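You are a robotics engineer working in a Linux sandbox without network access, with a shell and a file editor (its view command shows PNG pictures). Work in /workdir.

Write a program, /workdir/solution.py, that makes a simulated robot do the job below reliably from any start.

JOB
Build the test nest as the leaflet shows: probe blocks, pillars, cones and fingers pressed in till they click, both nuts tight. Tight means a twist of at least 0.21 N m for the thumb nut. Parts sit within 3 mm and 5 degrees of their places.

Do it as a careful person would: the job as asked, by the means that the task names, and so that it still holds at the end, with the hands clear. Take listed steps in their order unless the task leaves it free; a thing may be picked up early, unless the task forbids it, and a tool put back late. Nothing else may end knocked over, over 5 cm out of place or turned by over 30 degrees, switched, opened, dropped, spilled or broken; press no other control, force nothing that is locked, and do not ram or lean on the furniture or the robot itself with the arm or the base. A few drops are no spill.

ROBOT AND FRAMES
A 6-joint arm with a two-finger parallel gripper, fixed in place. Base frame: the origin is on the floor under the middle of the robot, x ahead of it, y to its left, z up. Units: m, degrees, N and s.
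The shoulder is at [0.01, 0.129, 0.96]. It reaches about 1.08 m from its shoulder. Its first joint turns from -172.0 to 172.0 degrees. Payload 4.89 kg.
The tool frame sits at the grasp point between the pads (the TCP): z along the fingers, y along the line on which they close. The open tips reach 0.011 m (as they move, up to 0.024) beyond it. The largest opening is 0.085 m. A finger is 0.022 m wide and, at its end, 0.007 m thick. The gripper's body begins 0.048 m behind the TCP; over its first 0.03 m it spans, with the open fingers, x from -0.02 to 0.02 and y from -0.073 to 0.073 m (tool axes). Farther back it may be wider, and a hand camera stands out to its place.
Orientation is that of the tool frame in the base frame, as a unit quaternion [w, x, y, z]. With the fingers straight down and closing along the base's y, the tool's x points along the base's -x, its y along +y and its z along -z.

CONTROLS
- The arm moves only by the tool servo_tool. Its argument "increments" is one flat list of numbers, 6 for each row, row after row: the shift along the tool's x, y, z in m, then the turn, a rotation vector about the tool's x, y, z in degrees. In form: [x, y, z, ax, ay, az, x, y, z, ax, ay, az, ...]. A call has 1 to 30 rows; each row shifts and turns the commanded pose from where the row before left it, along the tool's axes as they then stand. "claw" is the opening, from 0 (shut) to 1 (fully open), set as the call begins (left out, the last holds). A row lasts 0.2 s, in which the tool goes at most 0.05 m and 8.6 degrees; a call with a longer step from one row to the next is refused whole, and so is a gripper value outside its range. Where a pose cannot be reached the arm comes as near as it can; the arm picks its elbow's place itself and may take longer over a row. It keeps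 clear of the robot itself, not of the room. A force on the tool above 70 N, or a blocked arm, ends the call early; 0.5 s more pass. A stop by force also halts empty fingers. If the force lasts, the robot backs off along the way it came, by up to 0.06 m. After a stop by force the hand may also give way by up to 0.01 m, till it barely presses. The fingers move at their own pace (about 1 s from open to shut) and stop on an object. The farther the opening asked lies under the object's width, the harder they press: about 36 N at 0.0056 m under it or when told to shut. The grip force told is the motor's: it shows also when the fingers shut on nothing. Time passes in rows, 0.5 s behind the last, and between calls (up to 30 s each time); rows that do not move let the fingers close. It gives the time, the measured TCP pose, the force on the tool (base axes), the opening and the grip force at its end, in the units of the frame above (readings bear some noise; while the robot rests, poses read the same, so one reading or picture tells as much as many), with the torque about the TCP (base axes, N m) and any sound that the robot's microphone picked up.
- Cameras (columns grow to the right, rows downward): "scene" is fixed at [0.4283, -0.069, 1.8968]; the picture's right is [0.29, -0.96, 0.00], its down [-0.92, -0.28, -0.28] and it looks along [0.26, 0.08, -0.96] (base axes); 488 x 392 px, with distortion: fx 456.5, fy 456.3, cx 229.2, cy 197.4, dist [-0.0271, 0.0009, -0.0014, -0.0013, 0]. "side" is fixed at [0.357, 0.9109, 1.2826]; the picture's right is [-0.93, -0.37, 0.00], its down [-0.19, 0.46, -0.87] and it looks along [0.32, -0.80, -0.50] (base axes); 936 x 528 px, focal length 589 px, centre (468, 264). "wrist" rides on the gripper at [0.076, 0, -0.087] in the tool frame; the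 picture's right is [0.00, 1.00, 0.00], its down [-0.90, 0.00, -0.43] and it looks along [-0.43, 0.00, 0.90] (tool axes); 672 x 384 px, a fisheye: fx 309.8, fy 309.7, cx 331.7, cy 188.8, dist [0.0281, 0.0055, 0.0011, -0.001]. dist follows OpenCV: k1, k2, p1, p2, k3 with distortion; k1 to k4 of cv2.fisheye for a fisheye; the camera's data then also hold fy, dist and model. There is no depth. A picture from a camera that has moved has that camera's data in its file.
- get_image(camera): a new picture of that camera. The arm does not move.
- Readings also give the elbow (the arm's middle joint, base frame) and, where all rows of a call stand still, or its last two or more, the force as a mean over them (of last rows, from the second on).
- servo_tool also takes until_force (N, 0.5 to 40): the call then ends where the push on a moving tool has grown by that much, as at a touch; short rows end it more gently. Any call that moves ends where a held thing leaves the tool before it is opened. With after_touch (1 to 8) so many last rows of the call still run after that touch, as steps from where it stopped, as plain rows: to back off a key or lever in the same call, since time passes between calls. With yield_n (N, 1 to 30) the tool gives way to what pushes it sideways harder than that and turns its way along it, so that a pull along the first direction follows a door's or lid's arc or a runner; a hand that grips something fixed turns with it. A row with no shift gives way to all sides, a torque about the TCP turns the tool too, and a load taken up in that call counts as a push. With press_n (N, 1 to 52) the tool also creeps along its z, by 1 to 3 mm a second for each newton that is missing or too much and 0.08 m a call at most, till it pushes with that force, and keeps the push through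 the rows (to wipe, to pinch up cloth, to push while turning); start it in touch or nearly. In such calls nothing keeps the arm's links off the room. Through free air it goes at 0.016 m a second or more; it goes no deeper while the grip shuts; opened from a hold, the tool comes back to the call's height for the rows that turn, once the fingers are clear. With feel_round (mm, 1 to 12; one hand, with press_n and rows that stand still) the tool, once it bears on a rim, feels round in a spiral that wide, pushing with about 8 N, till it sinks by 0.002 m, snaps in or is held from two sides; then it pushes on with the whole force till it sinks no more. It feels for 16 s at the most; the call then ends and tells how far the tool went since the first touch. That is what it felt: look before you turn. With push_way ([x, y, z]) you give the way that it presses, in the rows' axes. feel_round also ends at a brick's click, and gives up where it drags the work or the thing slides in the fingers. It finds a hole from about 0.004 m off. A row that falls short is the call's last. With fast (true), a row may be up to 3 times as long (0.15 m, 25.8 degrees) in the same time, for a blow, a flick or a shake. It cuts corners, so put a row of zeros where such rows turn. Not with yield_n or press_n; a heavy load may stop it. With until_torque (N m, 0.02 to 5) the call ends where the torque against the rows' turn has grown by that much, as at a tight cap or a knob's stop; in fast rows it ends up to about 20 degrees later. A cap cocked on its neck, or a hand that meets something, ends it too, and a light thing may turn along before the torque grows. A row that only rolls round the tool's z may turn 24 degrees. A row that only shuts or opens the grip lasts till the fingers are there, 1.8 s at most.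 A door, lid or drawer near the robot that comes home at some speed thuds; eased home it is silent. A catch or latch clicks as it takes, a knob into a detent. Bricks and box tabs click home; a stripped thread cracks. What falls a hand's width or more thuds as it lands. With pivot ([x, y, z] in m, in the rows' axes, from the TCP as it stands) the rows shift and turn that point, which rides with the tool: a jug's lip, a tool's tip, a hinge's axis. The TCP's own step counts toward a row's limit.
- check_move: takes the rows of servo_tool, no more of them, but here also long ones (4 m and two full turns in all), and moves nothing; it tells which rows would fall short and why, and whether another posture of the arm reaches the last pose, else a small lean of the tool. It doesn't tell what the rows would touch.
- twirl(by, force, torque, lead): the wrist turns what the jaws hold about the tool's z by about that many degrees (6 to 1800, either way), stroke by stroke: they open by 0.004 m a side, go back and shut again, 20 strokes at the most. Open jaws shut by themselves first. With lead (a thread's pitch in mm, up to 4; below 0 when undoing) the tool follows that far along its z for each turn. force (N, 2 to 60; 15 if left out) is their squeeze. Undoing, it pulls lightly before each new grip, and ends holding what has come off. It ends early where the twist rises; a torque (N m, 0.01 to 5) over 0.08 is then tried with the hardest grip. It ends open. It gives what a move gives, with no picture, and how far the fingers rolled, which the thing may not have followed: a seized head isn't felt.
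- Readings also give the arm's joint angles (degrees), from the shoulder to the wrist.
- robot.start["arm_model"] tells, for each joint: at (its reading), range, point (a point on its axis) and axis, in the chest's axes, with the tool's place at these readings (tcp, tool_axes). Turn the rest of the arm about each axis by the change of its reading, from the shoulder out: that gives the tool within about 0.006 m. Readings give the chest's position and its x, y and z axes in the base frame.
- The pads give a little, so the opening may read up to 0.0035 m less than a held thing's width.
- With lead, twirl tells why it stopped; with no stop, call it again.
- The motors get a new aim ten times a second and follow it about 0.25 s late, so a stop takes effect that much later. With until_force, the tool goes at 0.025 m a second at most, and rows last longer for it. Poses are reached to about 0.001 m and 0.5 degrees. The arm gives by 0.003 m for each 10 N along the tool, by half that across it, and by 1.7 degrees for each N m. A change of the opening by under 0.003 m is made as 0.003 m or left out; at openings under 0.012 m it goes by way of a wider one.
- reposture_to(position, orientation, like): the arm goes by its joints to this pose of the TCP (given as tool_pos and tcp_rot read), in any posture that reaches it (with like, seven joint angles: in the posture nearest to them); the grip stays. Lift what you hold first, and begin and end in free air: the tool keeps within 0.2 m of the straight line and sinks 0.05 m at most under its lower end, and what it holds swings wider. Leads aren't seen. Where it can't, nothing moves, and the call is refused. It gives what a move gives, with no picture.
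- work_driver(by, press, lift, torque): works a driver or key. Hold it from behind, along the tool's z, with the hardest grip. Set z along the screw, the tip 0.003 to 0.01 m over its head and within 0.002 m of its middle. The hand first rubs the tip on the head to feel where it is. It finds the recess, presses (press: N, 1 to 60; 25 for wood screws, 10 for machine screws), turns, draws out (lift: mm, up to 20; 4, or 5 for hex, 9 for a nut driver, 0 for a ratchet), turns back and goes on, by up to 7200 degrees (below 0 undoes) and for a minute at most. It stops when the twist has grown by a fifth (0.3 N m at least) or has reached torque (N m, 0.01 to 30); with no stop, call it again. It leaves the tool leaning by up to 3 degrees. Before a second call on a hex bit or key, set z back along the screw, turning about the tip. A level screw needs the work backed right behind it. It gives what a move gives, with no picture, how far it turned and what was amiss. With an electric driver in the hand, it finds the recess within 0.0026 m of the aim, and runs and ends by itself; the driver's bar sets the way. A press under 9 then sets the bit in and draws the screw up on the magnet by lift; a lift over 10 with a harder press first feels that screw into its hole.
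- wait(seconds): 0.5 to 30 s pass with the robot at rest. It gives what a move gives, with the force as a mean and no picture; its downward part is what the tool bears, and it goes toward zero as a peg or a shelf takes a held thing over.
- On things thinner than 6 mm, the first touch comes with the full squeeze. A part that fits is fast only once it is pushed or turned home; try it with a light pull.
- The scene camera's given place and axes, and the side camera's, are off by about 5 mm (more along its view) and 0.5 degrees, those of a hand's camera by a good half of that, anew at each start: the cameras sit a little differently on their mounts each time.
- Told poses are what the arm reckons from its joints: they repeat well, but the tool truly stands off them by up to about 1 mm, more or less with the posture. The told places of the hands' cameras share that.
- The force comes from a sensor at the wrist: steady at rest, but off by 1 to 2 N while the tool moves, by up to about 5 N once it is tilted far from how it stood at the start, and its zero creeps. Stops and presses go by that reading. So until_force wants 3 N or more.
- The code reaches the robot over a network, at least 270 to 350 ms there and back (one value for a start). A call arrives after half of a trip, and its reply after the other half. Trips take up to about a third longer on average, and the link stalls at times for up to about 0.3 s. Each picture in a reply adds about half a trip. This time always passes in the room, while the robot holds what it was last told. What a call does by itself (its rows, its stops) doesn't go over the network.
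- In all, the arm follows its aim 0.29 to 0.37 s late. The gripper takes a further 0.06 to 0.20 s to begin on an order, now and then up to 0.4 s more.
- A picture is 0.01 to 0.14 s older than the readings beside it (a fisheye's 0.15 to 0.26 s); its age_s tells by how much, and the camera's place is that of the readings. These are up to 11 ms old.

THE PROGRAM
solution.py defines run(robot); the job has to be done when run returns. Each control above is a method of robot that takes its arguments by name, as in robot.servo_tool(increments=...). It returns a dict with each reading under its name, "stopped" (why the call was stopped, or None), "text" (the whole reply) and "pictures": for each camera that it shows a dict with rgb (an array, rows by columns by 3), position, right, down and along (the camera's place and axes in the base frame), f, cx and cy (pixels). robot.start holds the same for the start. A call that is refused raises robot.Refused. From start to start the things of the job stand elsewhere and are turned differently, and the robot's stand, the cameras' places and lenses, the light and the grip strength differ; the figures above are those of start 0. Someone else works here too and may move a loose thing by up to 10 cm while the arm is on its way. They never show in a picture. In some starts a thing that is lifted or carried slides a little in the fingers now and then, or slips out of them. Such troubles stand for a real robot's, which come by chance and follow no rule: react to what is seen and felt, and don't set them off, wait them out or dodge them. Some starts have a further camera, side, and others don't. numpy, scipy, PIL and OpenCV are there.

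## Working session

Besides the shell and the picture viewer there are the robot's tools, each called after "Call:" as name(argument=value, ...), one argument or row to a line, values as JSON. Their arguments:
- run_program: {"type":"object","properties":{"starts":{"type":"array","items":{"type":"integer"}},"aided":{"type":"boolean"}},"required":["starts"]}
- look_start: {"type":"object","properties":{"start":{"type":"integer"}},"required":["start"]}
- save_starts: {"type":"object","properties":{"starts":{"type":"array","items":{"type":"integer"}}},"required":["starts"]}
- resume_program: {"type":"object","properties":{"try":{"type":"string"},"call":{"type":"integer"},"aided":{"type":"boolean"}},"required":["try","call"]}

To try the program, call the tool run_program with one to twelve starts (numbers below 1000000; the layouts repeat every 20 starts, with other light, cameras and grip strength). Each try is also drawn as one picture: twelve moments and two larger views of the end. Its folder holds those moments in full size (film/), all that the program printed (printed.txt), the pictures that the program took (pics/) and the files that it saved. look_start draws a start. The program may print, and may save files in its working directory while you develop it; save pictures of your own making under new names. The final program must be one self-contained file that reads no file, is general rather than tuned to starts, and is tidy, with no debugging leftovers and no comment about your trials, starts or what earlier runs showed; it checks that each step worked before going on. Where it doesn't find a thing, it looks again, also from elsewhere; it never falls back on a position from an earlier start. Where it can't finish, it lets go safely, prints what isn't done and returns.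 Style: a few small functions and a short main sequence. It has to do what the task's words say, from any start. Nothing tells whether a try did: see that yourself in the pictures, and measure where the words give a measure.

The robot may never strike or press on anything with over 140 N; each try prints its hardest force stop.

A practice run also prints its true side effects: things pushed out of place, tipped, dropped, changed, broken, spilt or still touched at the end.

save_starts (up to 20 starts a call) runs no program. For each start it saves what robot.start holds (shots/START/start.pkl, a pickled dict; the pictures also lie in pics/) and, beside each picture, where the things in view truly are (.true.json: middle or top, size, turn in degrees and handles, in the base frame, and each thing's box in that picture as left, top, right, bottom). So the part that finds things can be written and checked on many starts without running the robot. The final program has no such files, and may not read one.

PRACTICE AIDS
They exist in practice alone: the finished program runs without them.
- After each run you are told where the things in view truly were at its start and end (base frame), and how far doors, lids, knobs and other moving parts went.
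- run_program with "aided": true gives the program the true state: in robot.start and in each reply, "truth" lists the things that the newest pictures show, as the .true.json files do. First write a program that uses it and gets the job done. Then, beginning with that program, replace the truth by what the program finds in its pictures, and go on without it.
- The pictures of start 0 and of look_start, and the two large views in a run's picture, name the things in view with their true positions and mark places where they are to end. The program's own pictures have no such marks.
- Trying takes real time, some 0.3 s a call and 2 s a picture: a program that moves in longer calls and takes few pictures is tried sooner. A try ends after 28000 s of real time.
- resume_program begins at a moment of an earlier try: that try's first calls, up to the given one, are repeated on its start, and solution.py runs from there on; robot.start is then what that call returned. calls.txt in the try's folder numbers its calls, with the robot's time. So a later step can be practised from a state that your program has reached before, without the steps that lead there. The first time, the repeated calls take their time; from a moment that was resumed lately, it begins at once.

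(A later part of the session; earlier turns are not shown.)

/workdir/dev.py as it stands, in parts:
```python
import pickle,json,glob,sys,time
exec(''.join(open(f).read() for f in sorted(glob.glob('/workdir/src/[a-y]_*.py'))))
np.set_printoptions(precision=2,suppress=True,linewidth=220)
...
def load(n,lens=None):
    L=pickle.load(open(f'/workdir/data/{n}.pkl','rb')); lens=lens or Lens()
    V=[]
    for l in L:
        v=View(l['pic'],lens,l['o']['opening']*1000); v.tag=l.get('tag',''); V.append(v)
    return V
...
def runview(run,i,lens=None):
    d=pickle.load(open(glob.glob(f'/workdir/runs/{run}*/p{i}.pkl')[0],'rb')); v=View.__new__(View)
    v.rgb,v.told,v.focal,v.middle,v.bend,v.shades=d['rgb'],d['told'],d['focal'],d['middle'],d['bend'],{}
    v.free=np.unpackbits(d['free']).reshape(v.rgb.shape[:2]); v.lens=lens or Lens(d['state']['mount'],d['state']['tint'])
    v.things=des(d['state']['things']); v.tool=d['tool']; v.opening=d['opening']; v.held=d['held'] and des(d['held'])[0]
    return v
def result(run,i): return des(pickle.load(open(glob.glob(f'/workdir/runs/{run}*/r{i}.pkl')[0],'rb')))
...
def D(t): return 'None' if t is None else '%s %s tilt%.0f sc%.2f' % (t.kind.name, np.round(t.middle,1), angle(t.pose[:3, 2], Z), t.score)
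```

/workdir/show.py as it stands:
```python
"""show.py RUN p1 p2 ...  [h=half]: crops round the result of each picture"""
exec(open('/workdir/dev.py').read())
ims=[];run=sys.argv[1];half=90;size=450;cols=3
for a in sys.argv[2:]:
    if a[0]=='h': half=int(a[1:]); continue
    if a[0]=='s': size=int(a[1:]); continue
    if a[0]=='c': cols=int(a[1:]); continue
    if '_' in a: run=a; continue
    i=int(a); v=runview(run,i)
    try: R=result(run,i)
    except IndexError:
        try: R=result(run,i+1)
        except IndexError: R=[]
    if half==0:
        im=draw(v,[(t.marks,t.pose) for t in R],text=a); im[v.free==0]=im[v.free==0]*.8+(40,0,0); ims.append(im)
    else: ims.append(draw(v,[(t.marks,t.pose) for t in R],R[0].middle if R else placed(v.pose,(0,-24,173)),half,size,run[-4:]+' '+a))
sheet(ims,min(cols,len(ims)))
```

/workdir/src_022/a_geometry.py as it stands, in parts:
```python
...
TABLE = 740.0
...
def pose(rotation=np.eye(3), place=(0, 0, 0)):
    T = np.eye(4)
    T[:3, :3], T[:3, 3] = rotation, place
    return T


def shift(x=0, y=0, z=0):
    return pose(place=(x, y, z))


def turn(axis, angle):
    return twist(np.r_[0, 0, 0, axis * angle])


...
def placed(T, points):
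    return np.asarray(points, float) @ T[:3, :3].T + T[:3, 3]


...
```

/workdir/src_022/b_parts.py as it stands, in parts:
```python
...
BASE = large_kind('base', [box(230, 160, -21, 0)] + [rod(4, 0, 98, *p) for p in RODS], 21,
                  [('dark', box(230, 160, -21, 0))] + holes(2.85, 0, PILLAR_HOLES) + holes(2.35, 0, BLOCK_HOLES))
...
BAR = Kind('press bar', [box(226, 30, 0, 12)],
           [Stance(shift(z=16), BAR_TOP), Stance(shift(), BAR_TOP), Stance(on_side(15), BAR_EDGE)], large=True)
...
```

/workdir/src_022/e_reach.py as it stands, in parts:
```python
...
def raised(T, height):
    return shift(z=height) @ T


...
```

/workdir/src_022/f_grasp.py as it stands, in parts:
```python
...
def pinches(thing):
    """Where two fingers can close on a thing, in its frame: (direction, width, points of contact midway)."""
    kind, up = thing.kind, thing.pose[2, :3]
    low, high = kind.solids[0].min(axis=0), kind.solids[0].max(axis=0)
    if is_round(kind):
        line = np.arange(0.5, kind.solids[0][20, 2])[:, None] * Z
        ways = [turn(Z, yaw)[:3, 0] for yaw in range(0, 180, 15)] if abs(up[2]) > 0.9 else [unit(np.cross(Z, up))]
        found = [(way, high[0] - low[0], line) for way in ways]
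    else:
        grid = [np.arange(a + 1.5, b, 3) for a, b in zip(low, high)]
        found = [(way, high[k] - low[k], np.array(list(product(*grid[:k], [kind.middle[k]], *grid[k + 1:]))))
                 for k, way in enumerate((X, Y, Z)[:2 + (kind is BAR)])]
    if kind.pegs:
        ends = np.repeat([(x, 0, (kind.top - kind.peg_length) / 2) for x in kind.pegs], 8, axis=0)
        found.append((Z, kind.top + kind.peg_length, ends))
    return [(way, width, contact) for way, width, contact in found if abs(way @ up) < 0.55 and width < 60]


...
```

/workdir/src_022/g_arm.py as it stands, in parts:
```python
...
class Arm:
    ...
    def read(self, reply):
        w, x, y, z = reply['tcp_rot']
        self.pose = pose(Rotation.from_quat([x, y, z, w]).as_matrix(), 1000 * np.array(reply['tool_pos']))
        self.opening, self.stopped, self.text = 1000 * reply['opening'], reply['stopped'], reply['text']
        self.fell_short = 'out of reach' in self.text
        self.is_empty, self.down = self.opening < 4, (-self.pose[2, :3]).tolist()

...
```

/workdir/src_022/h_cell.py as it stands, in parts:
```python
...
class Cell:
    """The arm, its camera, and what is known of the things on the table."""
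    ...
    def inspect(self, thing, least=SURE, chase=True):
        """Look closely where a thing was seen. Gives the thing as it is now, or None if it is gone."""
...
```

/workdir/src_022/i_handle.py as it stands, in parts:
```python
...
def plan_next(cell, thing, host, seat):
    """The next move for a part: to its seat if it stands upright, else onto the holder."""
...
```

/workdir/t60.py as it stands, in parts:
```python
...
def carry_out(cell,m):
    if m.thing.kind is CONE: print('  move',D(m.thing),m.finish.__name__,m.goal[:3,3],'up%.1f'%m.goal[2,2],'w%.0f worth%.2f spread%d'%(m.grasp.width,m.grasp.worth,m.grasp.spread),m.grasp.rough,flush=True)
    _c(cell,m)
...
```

View /workdir/v/a.jpg

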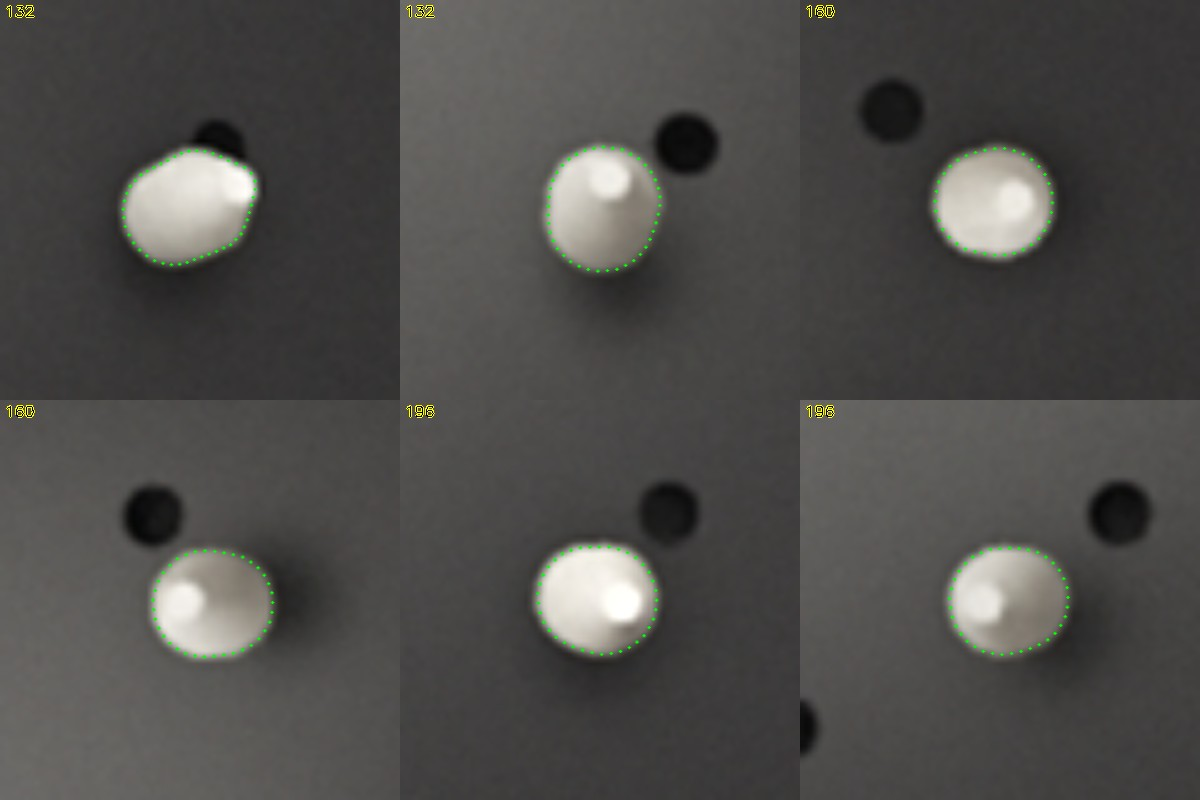

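```bash
cd /workdir; export OMP_NUM_THREADS=1; python lg.py 022_start113 15 15 -q | cut -c1-220 | grep -v '^ \(red\|blue\|yellow\|pillar\|sleeve\|thumb\|finger\|holder\|base\|leaflet\|carrier\|board\|cone\)' | head -24; python show.py 022_start113 h0 c2 207 208
```

```text
== 022_start113
STEP 15 press bar c778 t1790 real2630 cpu201
 nest p202 [-0.5 -0.4 0.1] sc0.27
 inspect p204 press bar [535.4 -97.3 759.4] tilt29 yaw180 sc0.86 -> press bar [535.3 -97.5 760.5] tilt29 yaw179 sc0.86
 move press bar lower_on goal [-0. 0. 73.] up1.0 w30 worth1.00 short0.0 spread5 pick tilt29 cam0.0 slant5 at [525.6 -95.2 778.5]
 inspect p208 press bar [593.6 -92. 753.5] tilt42 yaw-1 sc0.86 -> press bar [593.7 -92. 754.3] tilt42 yaw-1 sc0.84
 inspect p208 press bar [622.1 -90.6 769. ] tilt14 yaw-97 sc0.86 -> press bar [593.7 -92. 754.3] tilt42 yaw-1 sc0.84
Trying again: the arm was stopped on its way: r 7: the held thing left the tool.
 nest p216 [-0.8 -0.4 0.1] sc0.26
 inspect p218 press bar [593.7 -92. 754.3] tilt42 yaw-1 sc0.84 -> press bar [593.6 -92. 754. ] tilt42 yaw-1 sc0.84
 survey p236 mount [ 0.3 -2. 5.8 0. -0. 0.1]
 press bar [593.5 -92.1 753. ] tilt42 yaw-1 sc0.71
 hints [(finger, 0.32)]
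 inspect p238 press bar [593.5 -92.1 753. ] tilt42 yaw-1 sc0.71 -> press bar [593.7 -92.2 753.7] tilt42 yaw-1 sc0.85
 survey p256 mount [ 0.3 -2. 5.8 0. -0. 0.1]
 press bar [593.6 -92.1 753.3] tilt42 yaw-1 sc0.79
 hints [(finger, 0.31)]
 inspect p258 press bar [593.6 -92.1 753.3] tilt42 yaw-1 sc0.79 -> press bar [593.6 -92.1 753.7] tilt42 yaw-1 sc0.87
 survey p276 mount [ 0.3 -2. 5.8 0. -0. 0.1]
 press bar [593.6 -92.2 753.1] tilt42 yaw-1 sc0.81
 hints [(finger, 0.32)]
 inspect p278 press bar [593.6 -92.2 753.1] tilt42 yaw-1 sc0.81 -> press bar [593.7 -92. 753.4] tilt42 yaw-1 sc0.84
Stopped: no press bar can be taken. Not fitted: press bar, thumb nut, thumb nut, finger, finger.
END step 15 t2134 real3174 cpu239 end
```

View /workdir/v/a.jpg

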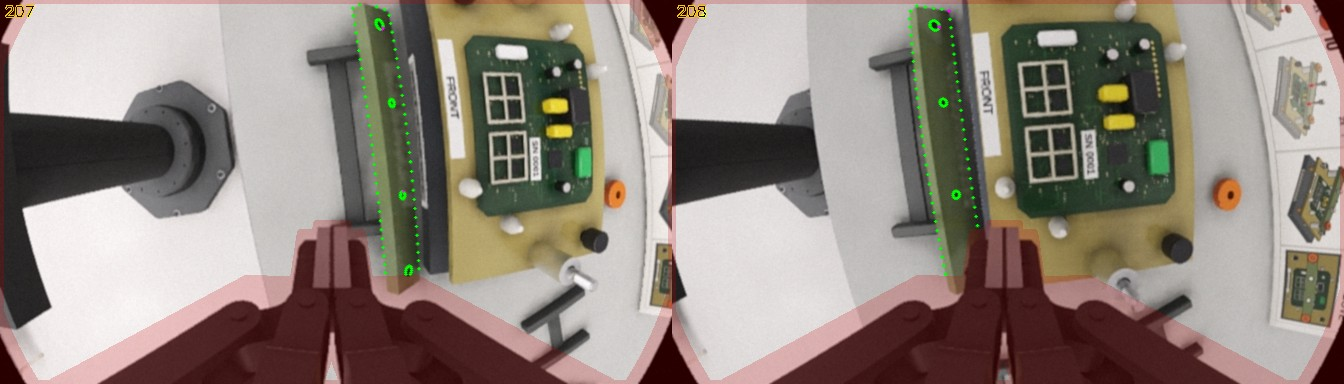

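```bash
cd /workdir; export OMP_NUM_THREADS=1; cat > t71.py <<'EOF'
import re
src=''.join(open(f).read() for f in sorted(__import__('glob').glob('/workdir/src/[a-y]_*.py')))
exec(open('dev.py').read())
import sys
if len(sys.argv)>1:
    s=open('src/f_grasp.py').read().replace('abs(way @ up) < 0.55','abs(way @ up) < %s'%sys.argv[1]); exec(s)
st=pickle.load(open('runs/022_start113/state15.pkl','rb'))[0]
v=runview('022_start113',208); bar0=result('022_start113',208)[0]
c=Cell.__new__(Cell); c.clutter=st['clutter']; c.misses=[]; c.hints=[]; c.held=None
K=[t for t in v.things if t.kind is not BAR]
cl=np.array(c.clutter); m=(abs(cl[:,0]-560)<60)&(abs(cl[:,1]+92)<130); print('clutter',cl[m].min(0),cl[m].max(0),m.sum())
print(bar0.pose)
for d in (-10,-5,0,5,10,15,25):
    b=replace(bar0,pose=bar0.pose@shift(*BAR.middle)@turn(X,d*np.sign(bar0.pose[2,1]))@shift(*-BAR.middle))
    b.pose=raised(b.pose,TABLE-placed(b.pose,BAR.solids[0])[:,2].min())
    c.things=K+[b]; t0=time.time()
    m=plan_next(c,b,BASE,shift(z=73))
    print(D(b), m and (m.finish.__name__,m.grasp.rough,'w%.0f worth%.2f spread%d'%(m.grasp.width,m.grasp.worth,m.grasp.spread),(b.pose@m.grasp.hold)[:3,2],(b.pose@m.grasp.hold)[:3,3]),'%.0fs'%(time.time()-t0))
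EOF
timeout 500 python t71.py 0.8
```

```text
clutter [ 565. -147.  754.] [ 571. -132.  754.] 13
[[ -0.02   0.74   0.67 589.73]
 [ -1.    -0.02  -0.01 -91.92]
 [  0.    -0.67   0.74 749.8 ]
 [  0.     0.     0.     1.  ]]
press bar [593.7 -92.  753.3] tilt32 sc0.84 None 1s
press bar [593.7 -92.  754. ] tilt37 sc0.84 None 0s
press bar [593.7 -92.  754.7] tilt42 sc0.84 ('set_down', False, 'w12 worth0.95 spread5', array([ 0.74, -0.01, -0.67]), array([580.59, -91.25, 766.52])) 0s
press bar [593.7 -92.  755.3] tilt47 sc0.84 ('set_down', False, 'w12 worth0.95 spread5', array([ 0.68, -0.01, -0.73]), array([581.69, -91.27, 768.16])) 0s
press bar [593.7 -92.  755.8] tilt52 sc0.84 ('set_down', False, 'w12 worth0.95 spread5', array([ 0.62, -0.01, -0.79]), array([582.87, -91.29, 769.6 ])) 0s
press bar [593.7 -92.  756.1] tilt57 sc0.84 ('set_down', False, 'w12 worth0.95 spread5', array([ 0.55, -0.01, -0.84]), array([584.13, -91.31, 770.82])) 0s
press bar [593.7 -92.  756.4] tilt67 sc0.84 ('set_down', False, 'w12 worth0.95 spread5', array([ 0.39, -0.01, -0.92]), array([586.84, -91.36, 772.55])) 0s
```

```bash
cd /workdir; export OMP_NUM_THREADS=1; python lg.py 022_start104 8 11 -q | cut -c1-200 | grep -v '^ \(red\|blue\|yellow\|pillar\|sleeve\|thumb\|finger\|holder\|base\|leaflet\|carrier\|board\|press\|aim\)' | head -90
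```

```text
== 022_start104
STEP 8 cone c487 t1098 real1572 cpu122
 inspect p131 cone [745.1 164.4 745.4] tilt90 yaw59 sc0.89 -> cone [745. 164.6 745.6] tilt90 yaw59 sc0.87
 inspect p133 finger [708.4 181.7 812.3] tilt0 yaw-1 sc0.95 -> finger [708.8 181.9 813. ] tilt0 yaw-1 sc0.95
 inspect p135 cone [761.4 270.6 745.3] tilt86 yaw-116 sc0.60 -> cone [762.3 270.4 745.8] tilt90 yaw-118 sc0.81
 move cone set_down goal [-5. 3.7 6. ] up0.0 w12 worth0.83 short0.0 spread5 pick tilt0 cam-0.0 slant0 at [764.6 274.9 764.1]
 inspect p138 cone [598.8 210.1 761. ] tilt90 yaw-150 sc1.00 -> cone [597.7 210.3 761. ] tilt90 yaw-150 sc0.94
 move cone set_down goal [-25. -40. 0.] up1.0 w12 worth0.07 short3.3 spread5 pick tilt20 cam-0.3 slant70 at [592.8 207.4 781.7]
 inspect p141 cone [563.7 235.1 765. ] tilt0 yaw-15 sc1.00 -> cone [563.6 236.1 764.9] tilt0 yaw-15 sc0.93
 move cone press_in goal [-40. 61.5 8. ] up1.0 w12 worth0.54 short0.0 spread5 pick tilt0 cam0.0 slant0 at [563.6 236.1 781.2]
STEP 9 cone c546 t1238 real1732 cpu146
 inspect p144 cone [745. 164.6 745.6] tilt90 yaw59 sc0.87 -> cone [744.9 165. 745.7] tilt90 yaw59 sc0.92
 inspect p146 finger [708.8 181.9 813. ] tilt0 yaw-1 sc0.95 -> finger [708.7 182.1 813.2] tilt0 yaw1 sc0.95
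 inspect p148 cone [455.7 -91.7 745.8] tilt90 yaw-30 sc0.51 -> cone [457.2 -92. 745.9] tilt90 yaw-28 sc0.78
 move cone set_down goal [ 8.7 -0. 6. ] up0.0 w12 worth0.83 short0.0 spread5 pick tilt0 cam0.0 slant0 at [452.8 -89.6 764.2]
 inspect p151 cone [598.8 210.1 761. ] tilt90 yaw120 sc1.00 -> cone [598.1 211.8 761.1] tilt90 yaw121 sc0.95
 move cone set_down goal [-25. -40. 0.] up1.0 w12 worth0.06 short3.3 spread5 pick tilt20 cam-0.3 slant70 at [595.1 216.6 781.8]
 inspect p154 cone [563.7 235.1 765. ] tilt0 yaw-15 sc1.00 -> cone [562.6 236.1 765. ] tilt0 yaw-15 sc0.93
 move cone press_in goal [-69. 30. 8.] up1.0 w12 worth0.54 short0.0 spread5 pick tilt0 cam0.0 slant0 at [562.6 236.1 781.3]
STEP 10 cone c606 t1387 real1931 cpu171
 inspect p157 cone [744.9 165. 745.7] tilt90 yaw59 sc0.92 -> cone [745.1 164.6 745.6] tilt90 yaw59 sc0.88
 inspect p159 finger [708.7 182.1 813.2] tilt0 yaw1 sc0.95 -> finger [708.7 181.9 813.2] tilt0 yaw2 sc0.95
 inspect p161 cone [ 655.9 -312.2 751.3] tilt88 yaw-87 sc0.41 -> None (cone [ 546.5 -364.3 746. ] tilt90 yaw78 sc0.37)
 inspect p163 cone [ 727.7 -400.1 753. ] tilt90 yaw-12 sc0.41 -> None (cone [ 583. -299.9 745.9] tilt90 yaw-145 sc0.32)
 inspect p165 cone [ 655.6 -277.3 753.1] tilt89 yaw76 sc0.34 -> None (cone [ 546.2 -362.7 745.9] tilt90 yaw78 sc0.35)
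 inspect p169 cone [560.3 30.3 799.9] tilt90 yaw178 sc0.66 -> None (cone [528.9 8.2 746. ] tilt90 yaw-110 sc0.40)
 inspect p169 cone [719.5 247. 811.1] tilt89 yaw61 sc0.27 -> None (cone [528.9 8.2 746. ] tilt90 yaw-110 sc0.40)
 survey p187 mount [ 1.3 0. 3. -0.1 -0.1 -0. ]
 cone [680. -34.8 804. ] tilt0 yaw-13 sc1.00
 cone [647.5 -6.9 804. ] tilt0 yaw-28 sc1.00
 cone [744.2 165.3 744.8] tilt93 yaw62 sc0.70
 cone [536.8 -86.3 752.6] tilt90 yaw105 sc0.44
 hints [(finger, 0.28), (sleeve, 0.44), (sleeve, 0.32), (sleeve, 0.31), (sleeve, 0.3), (cone, 0.32), (cone, 0.27), (cone, 0.27), (cone, 0.27)]
 inspect p189 cone [744.2 165.3 744.8] tilt93 yaw62 sc0.70 -> cone [745.1 164.8 745.6] tilt90 yaw59 sc0.90
 inspect p191 finger [707.9 181.7 812. ] tilt2 yaw-1 sc0.95 -> finger [708.6 181.9 813.1] tilt0 yaw2 sc0.95
 inspect p195 cone [ 654.4 -180.5 806.9] tilt96 yaw-171 sc0.55 -> cone [536.1 -59.5 770.5] tilt92 yaw-93 sc0.66
 inspect p195 cone [536.8 -86.3 752.6] tilt90 yaw105 sc0.44 -> cone [536.1 -59.5 770.5] tilt92 yaw-93 sc0.66
 move cone set_down goal [ 8.7 -0. 6. ] up-0.0 w27 worth0.53 short0.0 spread3 pick tilt2 cam-0.0 slant0 at [528.3 -56.3 789. ]
Trying again: the fingers shut to 0.0 mm on the cone.
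 nest p203 [ 0.7 -0.1 -0.3] sc0.63
 inspect p205 cone [745.1 164.8 745.6] tilt90 yaw59 sc0.90 -> cone [744.9 164.7 745.7] tilt90 yaw59 sc0.87
 inspect p207 finger [708.6 181.9 813.1] tilt0 yaw2 sc0.95 -> finger [708.4 181.7 813.1] tilt0 yaw3 sc0.95
 inspect p211 cone [551.5 -33.9 796. ] tilt89 yaw78 sc0.54 -> None (cone [ 697.2 -230.3 759.6] tilt90 yaw-164 sc0.40)
 inspect p211 cone [536.5 -60.7 749.2] tilt92 yaw-68 sc0.32 -> None (cone [ 697.2 -230.3 759.6] tilt90 yaw-164 sc0.40)
 inspect p213 cone [716.5 189.8 813.6] tilt93 yaw21 sc0.27 -> cone [709.3 182.5 824.9] tilt0 yaw-1 sc0.72
 move cone press_in goal [ 40. -61.5 8. ] up1.0 w12 worth0.38 short0.0 spread5 pick tilt10 cam-0.2 slant10 at [709.3 186.5 842.7]
Trying again: the fingers shut to 0.0 mm on the cone.
 nest p221 [ 0.7 0. -0.2] sc0.63
 inspect p223 cone [744.9 164.7 745.7] tilt90 yaw59 sc0.87 -> cone [745. 164.7 745.4] tilt90 yaw59 sc0.90
 inspect p225 finger [708.8 181.9 813.1] tilt0 yaw2 sc0.95 -> finger [707.7 181.6 813.4] tilt0 yaw1 sc0.94
 inspect p227 cone [708.1 181.7 824.4] tilt12 yaw0 sc0.75 -> cone [707.7 182.3 824.9] tilt15 yaw-0 sc0.79
 move cone set_down goal [-75. 40. 0.] up1.0 w12 worth0.16 short0.0 spread5 pick tilt0 cam-0.0 slant15 at [707.3 182.9 843.1]
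Trying again: the fingers shut to 0.0 mm on the cone.
 nest p235 [ 0.7 0.1 -0.2] sc0.63
 inspect p237 cone [745. 164.7 745.4] tilt90 yaw59 sc0.90 -> cone [744.9 164.8 745.6] tilt90 yaw59 sc0.87
 inspect p239 finger [707.9 181.7 813.1] tilt0 yaw3 sc0.94 -> finger [709.4 182. 813.2] tilt0 yaw-0 sc0.95
 inspect p241 cone [709.5 182.8 824.3] tilt18 yaw-1 sc0.81 -> cone [709.3 183. 824.8] tilt18 yaw-1 sc0.80
 move cone set_down goal [-75. 40. 0.] up1.0 w12 worth-0.02 short0.0 spread5 pick tilt10 cam-0.2 slant8 at [710. 177.7 844.6]
Trying again: the fingers shut to 0.0 mm on the cone.
 nest p249 [ 0.7 0.1 -0.2] sc0.63
 track holder [ 1.5 1.9 -0. 0. 0. 0.5]
 inspect p253 cone [812.2 137.6 745.7] tilt90 yaw66 sc0.85 -> cone [812.4 137.5 745.5] tilt90 yaw66 sc0.83
 inspect p253 cone [744.9 164.8 745.6] tilt90 yaw59 sc0.87 -> cone [812.4 137.5 745.5] tilt90 yaw66 sc0.83
 move cone set_down goal [ 8.7 -0. 6. ] up0.0 w27 worth0.51 short0.0 spread3 pick tilt0 cam-0.0 slant0 at [804.7 137.3 765.9]
 inspect p256 cone [600.7 208.6 761. ] tilt90 yaw121 sc1.00 -> cone [593.9 204.7 760.9] tilt90 yaw120 sc0.92
 move cone set_down goal [-25. -40. 0.] up1.0 w12 worth0.07 short3.3 spread5 pick tilt20 cam-0.3 slant70 at [591.1 209.6 781.5]
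 inspect p259 cone [565.5 233.3 765. ] tilt0 yaw-14 sc1.00 -> cone [565. 233.7 765. ] tilt0 yaw0 sc0.93
 move cone press_in goal [ 40. -61.5 8. ] up1.0 w12 worth0.54 short0.0 spread5 pick tilt0 cam0.0 slant0 at [565. 233.7 781.3]
STEP 11 cone c900 t2074 real2962 cpu325
 inspect p262 cone [693.5 315.9 774. ] tilt91 yaw-177 sc0.27 -> None (cone [679.1 99.5 760.9] tilt90 yaw15 sc0.41)
 inspect p264 cone [719.3 248.4 809.8] tilt88 yaw71 sc0.27 -> None (cone [686.4 26.6 799.9] tilt90 yaw-71 sc0.42)
 inspect p266 cone [536.1 -59.5 770.5] tilt92 yaw-93 sc0.66 -> None (cone [573.7 25.8 815.7] tilt90 yaw-171 sc0.41)
 inspect p268 cone [711.5 182.4 824.8] tilt18 yaw-0 sc0.80 -> cone [711. 182.9 825. ] tilt18 yaw2 sc0.80
 inspect p270 finger [711.5 182.1 813.2] tilt0 yaw2 sc0.94 -> finger [711.6 182.1 813.1] tilt0 yaw-1 sc0.95
 survey p288 mount [ 1.3 0. 3. -0.1 -0.1 -0. ]
 cone [680. -34.8 804. ] tilt0 yaw-13 sc1.00
 cone [647.5 -6.9 804. ] tilt0 yaw-28 sc1.00
 cone [ 559.8 -119. 804. ] tilt0 yaw-13 sc1.00
 cone [420.1 199.1 744. ] tilt94 yaw-123 sc0.51
 hints [(sleeve, 0.43), (cone, 0.43), (cone, 0.42), (cone, 0.41), (cone, 0.37)]
 track holder [-1.5 0. 0. 0. 0. 0.1]
 inspect p290 cone [420.1 199.1 744. ] tilt94 yaw-123 sc0.51 -> cone [420.3 200.3 745.9] tilt90 yaw-127 sc0.67
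 move cone set_down goal [-5. 3.7 6. ] up0.0 w12 worth0.83 short0.0 spread5 pick tilt0 cam0.0 slant0 at [423.3 204.4 764.2]
 inspect p293 cone [600.7 210.1 761. ] tilt90 yaw-149 sc1.00 -> cone [599.8 211. 761.1] tilt90 yaw-149 sc0.93
 move cone set_down goal [-25. -40. -0.] up1.0 w12 worth0.06 short3.3 spread5 pick tilt20 cam-0.3 slant70 at [594.9 208.1 781.7]
 inspect p296 cone [565.5 234.7 765. ] tilt0 yaw-14 sc1.00 -> cone [564.1 235.4 765.2] tilt0 yaw-1 sc0.93
 move cone press_in goal [ 69. -30. 8.] up1.0 w12 worth0.54 short0.0 spread5 pick tilt0 cam0.0 slant0 at [564.1 235.4 781.5]
END step 19 t3186 real5334 cpu386 end
```

```bash
cd /workdir; export OMP_NUM_THREADS=1; python show.py 022_start104 h0 c2 130 131 252 253
```

```text
(no output)
```

View /workdir/v/a.jpg

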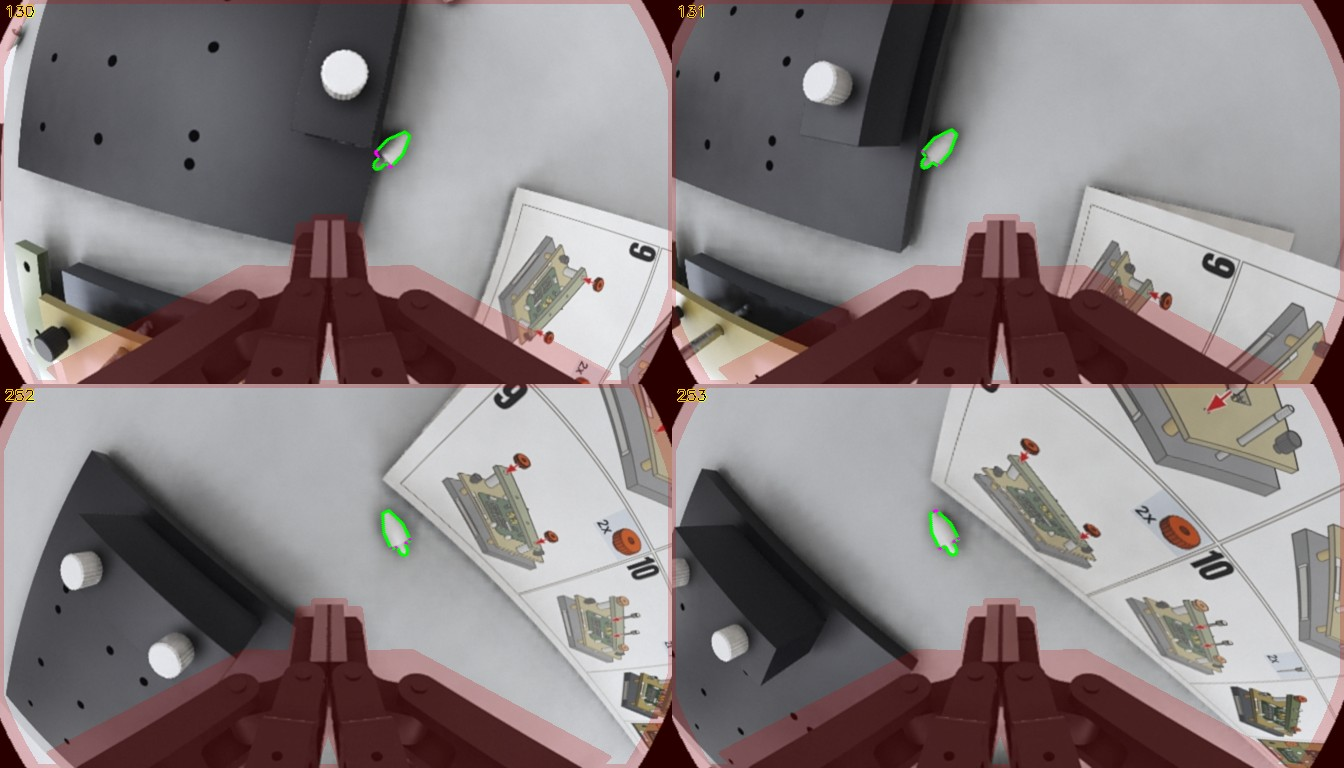

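```bash
cd /workdir; export OMP_NUM_THREADS=1; python lg.py 022_start108 16 17 | cut -c1-200 | grep -v '^ \(red\|blue\|yellow\|pillar\|sleeve\|cone\|finger\|holder\|base\|leaflet\|carrier\|board\|press\)' | head -60; python show.py 022_start108 h60 s400 c4 249 250 269 270
```

```text
== 022_start108
STEP 16 thumb nut c918 t2180 real3355 cpu175
 nest p237 [ 0.1 -0.3 0.1] sc0.26
 inspect p239 thumb nut [ 547.3 -307.8 746.2] tilt0 yaw-0 sc0.89 -> thumb nut [ 546.8 -308.1 746.3] tilt0 yaw-1 sc0.92
 move thumb nut screw_on goal [-97.6 0. 85. ] up1.0 w30 worth0.71 short0.0 spread5 pick tilt0 cam0.0 slant0 at [ 546.8 -308.1 765.9]
 - c944 t2234 n3 {claw: 0.0} p[ 546.7 -307.5 766.3] F[0.2, -0.5, 0.3] o29.2 
 aim p240 held [ 0.9 0.1 0.6 -0. 0.4 -0. ] sc0.29>0.71 T [592.6 219.2 872. ]
 - c950 t2248 n5 {until_force: 4} p[592.6 219.4 879.4] F[0.6, -0.8, 0.1] o29.2 r 5: TOUCH 
 - c951 t2314 n0 {by: 1800, force: 20, torque: 0.3, lead: (1.25)} p[593.5 220.5 877.6] F[0.1, -0.6, -0.3] o44.1 | fingers rolled: 1080.0 | strokes: 7
 - c952 t2316 n1 {until_force: 5} p[593.6 220.5 875.5] F[0.6, -0.4, 0.0] o44.1
 - c953 t2380 n0 {by: 1800, force: 20, torque: 0.3, lead: (1.25)} p[593.8 220.6 873.8] F[0.2, -0.6, -0.1] o42.0 | fingers rolled: 900.0 | strokes: 6
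 - c954 t2381 n1 {until_force: 5} p[594.1 220.7 872.8] F[0.1, -0.8, -0.3] o42.0
 - c955 t2421 n0 {by: 1800, force: 20, torque: 0.3, lead: (1.25)} p[593.9 219.9 872.6] F[0.1, -0.8, -0.2] o41.6 the twist at the wrist rose to the torque asked for | fingers rolled: 258.0 | strokes: 4
STEP 17 thumb nut c957 t2424 real3937 cpu179
 nest p248 [ 0.6 -0.4 0.1] sc0.26
 inspect p250 thumb nut [ 804. -259. 754.4] tilt10 yaw-1 sc0.69 -> thumb nut [ 803.3 -259. 746.4] tilt0 yaw-0 sc0.72
 move thumb nut screw_on goal [97.6 0. 85. ] up1.0 w30 worth0.61 short0.0 spread3 pick tilt0 cam0.0 slant0 at [ 803.3 -259. 766. ]
 - c982 t2480 n11 {until_force: 5} p[ 803.7 -258.8 770.5] F[0.1, -0.6, 1.0] o36.7 r 11: TOUCH 
Trying again: the fingers stopped 6 mm short of the thumb nut.
 nest p258 [ 0.5 -0.3 -0. ] sc0.26
 inspect p260 thumb nut [ 803.3 -259. 746.4] tilt0 yaw-0 sc0.72 -> thumb nut [ 803.2 -259.1 746.4] tilt0 yaw2 sc0.71
 move thumb nut screw_on goal [97.6 0. 85. ] up1.0 w30 worth0.41 short0.0 spread1 pick tilt0 cam0.0 slant0 at [ 803.2 -259.1 766. ]
 - c1010 t2538 n11 {until_force: 5} p[ 803.5 -259.3 770.6] F[0.1, -0.4, 0.8] o35.3 r 11: TOUCH 
 - c1012 t2541 n3 {claw: 0.0} p[ 804.8 -259.5 777.1] F[2.1, 0.1, 9.2] o17.6 
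Trying again: the fingers shut to 17.6 mm on the thumb nut.
 nest p268 [ 0.4 -0.4 0. ] sc0.26
 inspect p270 thumb nut [ 803.2 -259.1 746.4] tilt0 yaw2 sc0.71 -> thumb nut [ 800.3 -259.8 746. ] tilt0 yaw2 sc0.66
 move thumb nut screw_on goal [97.6 0. 85. ] up1.0 w30 worth0.06 short0.0 spread1 pick tilt0 cam0.0 slant0 at [ 800.3 -259.8 765.6]
 - c1039 t2599 n11 {until_force: 5} p[ 800.5 -260.4 770.7] F[0.5, -0.8, 0.6] o34.9 r 11: TOUCH 
 - c1041 t2602 n3 {claw: 0.0} p[ 800.5 -260.3 771.8] F[0.7, -1.3, -0.1] o28.3 
 aim p271 held [-1.3 0.1 3. 0. 0.1 0. ] sc0.12>0.53 T [582.5 24.5 877.8]
 - c1046 t2613 n5 {until_force: 4} p[582.6 24.6 891.2] F[0.6, -0.7, 0.6] o28.3 r 4: TOUCH 
 - c1047 t2620 n2 {press_n: 8, feel_round: 4} p[585.3 29.6 883.2] F[-0.8, -1.5, 1.7] o27.9 r 2: SANK | went: [0.0028, 0.0048, -0.0079] | r 2: SANK
 - c1049 t2641 n0 {by: 1800, force: 20, torque: 0.3, lead: (1.25)} p[584.7 25.4 883.2] F[0.1, -1.3, -0.3] o0.0 the grip shut on nothing | fingers rolled: 50.0 | strokes: 1 | stopped: the grip shut on 
 inspect p273 thumb nut [585.1 25.8 867. ] tilt1 yaw-158 sc0.66 -> None (thumb nut [645.4 251.2 745.7] tilt0 yaw0 sc0.14)
 survey p291 mount [-1.3 -1.4 -5. -0.1 -0.1 -0.2]
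 thumb nut [592.7 219.3 852. ] tilt0 yaw42 sc1.00
 hints [(finger, 0.31)]
Trying again: the thumb nut has slipped out.
 nest p299 [ 0.7 -0.4 -0. ] sc0.26
 survey p317 mount [-1.3 -1.4 -5. -0.1 -0.1 -0.2]
 thumb nut [592.7 219.3 852. ] tilt0 yaw42 sc1.00
 hints [(finger, 0.29)]
 survey p335 mount [-1.3 -1.4 -5. -0.1 -0.1 -0.2]
 thumb nut [592.7 219.3 852. ] tilt0 yaw42 sc1.00
 hints []
 survey p353 mount [-1.3 -1.4 -5. -0.1 -0.1 -0.2]
 thumb nut [592.7 219.3 852. ] tilt0 yaw42 sc1.00
 hints [(finger, 0.34)]
Stopped: no thumb nut can be taken. Not fitted: thumb nut, finger, finger.
END step 17 t2942 real4680 cpu215 end
```

View /workdir/v/a.jpg

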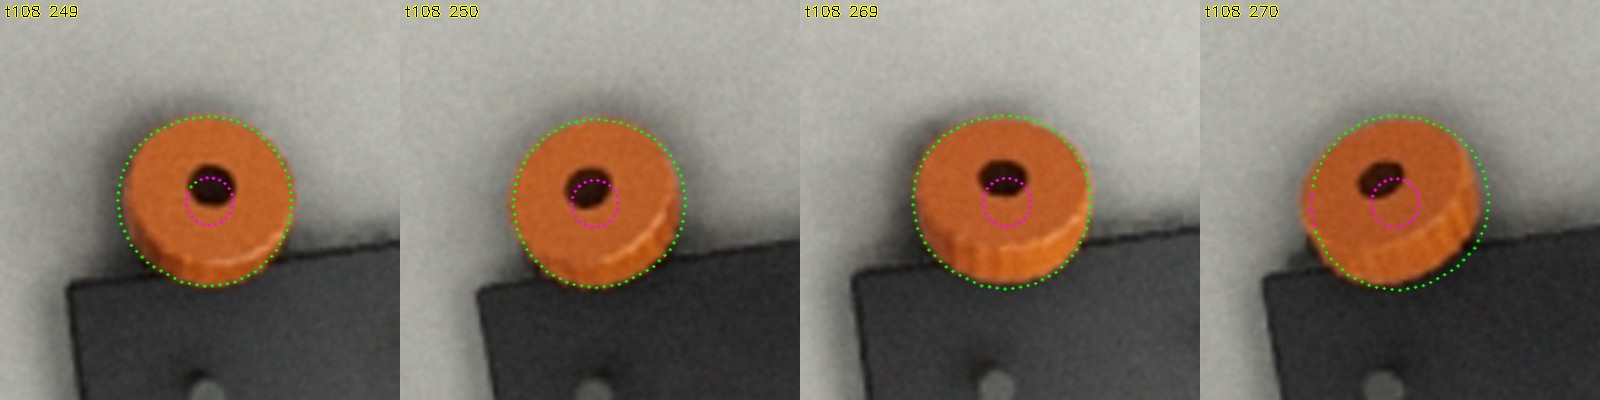

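```bash
cd /workdir; grep -h "inspect.*-> thumb nut" runs/02[012]*/out.txt | sed 's/.*-> //' | awk '{print $NF, $(NF-2)}' | sort | uniq -c | awk '{printf "%s x%s %s; ", $2,$1,$3}'; echo; grep -c "inspect.*-> thumb nut" runs/02[012]*/out.txt | head -50 | tr '\n' ' ' | sed 's/runs.//g; s/.out.txt//g'; echo; grep -h "did not click" runs/02[12]*/out.txt | sort | uniq -c; grep -h "^Trying again" runs/02[12]*/out.txt | sed 's/[0-9.]\+/N/g' | sort | uniq -c | sort -rn
```

```text
sc0.66 x1 tilt0; sc0.71 x1 tilt0; sc0.72 x1 tilt0; sc0.76 x2 tilt0; sc0.80 x1 tilt0; sc0.82 x1 tilt0; sc0.83 x1 tilt0; sc0.84 x1 tilt0; sc0.85 x1 tilt0; sc0.87 x1 tilt0; sc0.88 x1 tilt0; sc0.89 x2 tilt0; sc0.90 x4 tilt0; sc0.91 x27 tilt0; sc0.92 x28 tilt0; sc0.93 x8 tilt0; sc0.94 x10 tilt0; sc0.95 x6 tilt0; 
020_start60:3 020_start62:3 020_start63:2 020_start64:2 020_start65:2 020_start68:3 020_start70:2 020_start71:3 020_start76:2 020_start77:6 020_start78:3 020_start79:2 021_start80:3 021_start81:2 021_start83:0 021_start86:2 021_start87:2 021_start89:3 021_start91:3 021_start92:16 021_start93:2 021_start94:2 021_start95:3 021_start98:0 022_start100:3 022_start102:3 022_start103:0 022_start104:2 022_start105:2 022_start108:4 022_start110:2 022_start112:3 022_start113:0 022_start116:2 022_start117:3 022_start118:2 
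      2 Trying again: the cone did not click.
      1 Trying again: the finger did not click.
     14 Trying again: the pillar did not click.
     15 Trying again: the arm was stopped on its way: stopped in row N: the held thing left the tool; the commanded pose is now the measured oneN
     14 Trying again: the pillar did not clickN
      7 Trying again: the fingers shut to N mm on the coneN
      4 Trying again: the thumb nut did not go onto its rodN
      4 Trying again: the fingers stopped N mm short of the thumb nutN
      3 Trying again: the fingers stopped N mm short of the pillarN
      2 Trying again: the thumb nut has slipped outN
      2 Trying again: the fingers shut to N mm on the thumb nutN
      2 Trying again: the cone did not clickN
      1 Trying again: the red block has slipped outN
      1 Trying again: the fingers stopped N mm short of the press barN
      1 Trying again: the fingers stopped N mm short of the coneN
      1 Trying again: the fingers shut to N mm on the yellow blockN
      1 Trying again: the fingers shut to N mm on the press barN
      1 Trying again: the fingers shut to N mm on the pillarN
      1 Trying again: the finger did not clickN
      1 Trying again: the carrier plate did not go downN
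```

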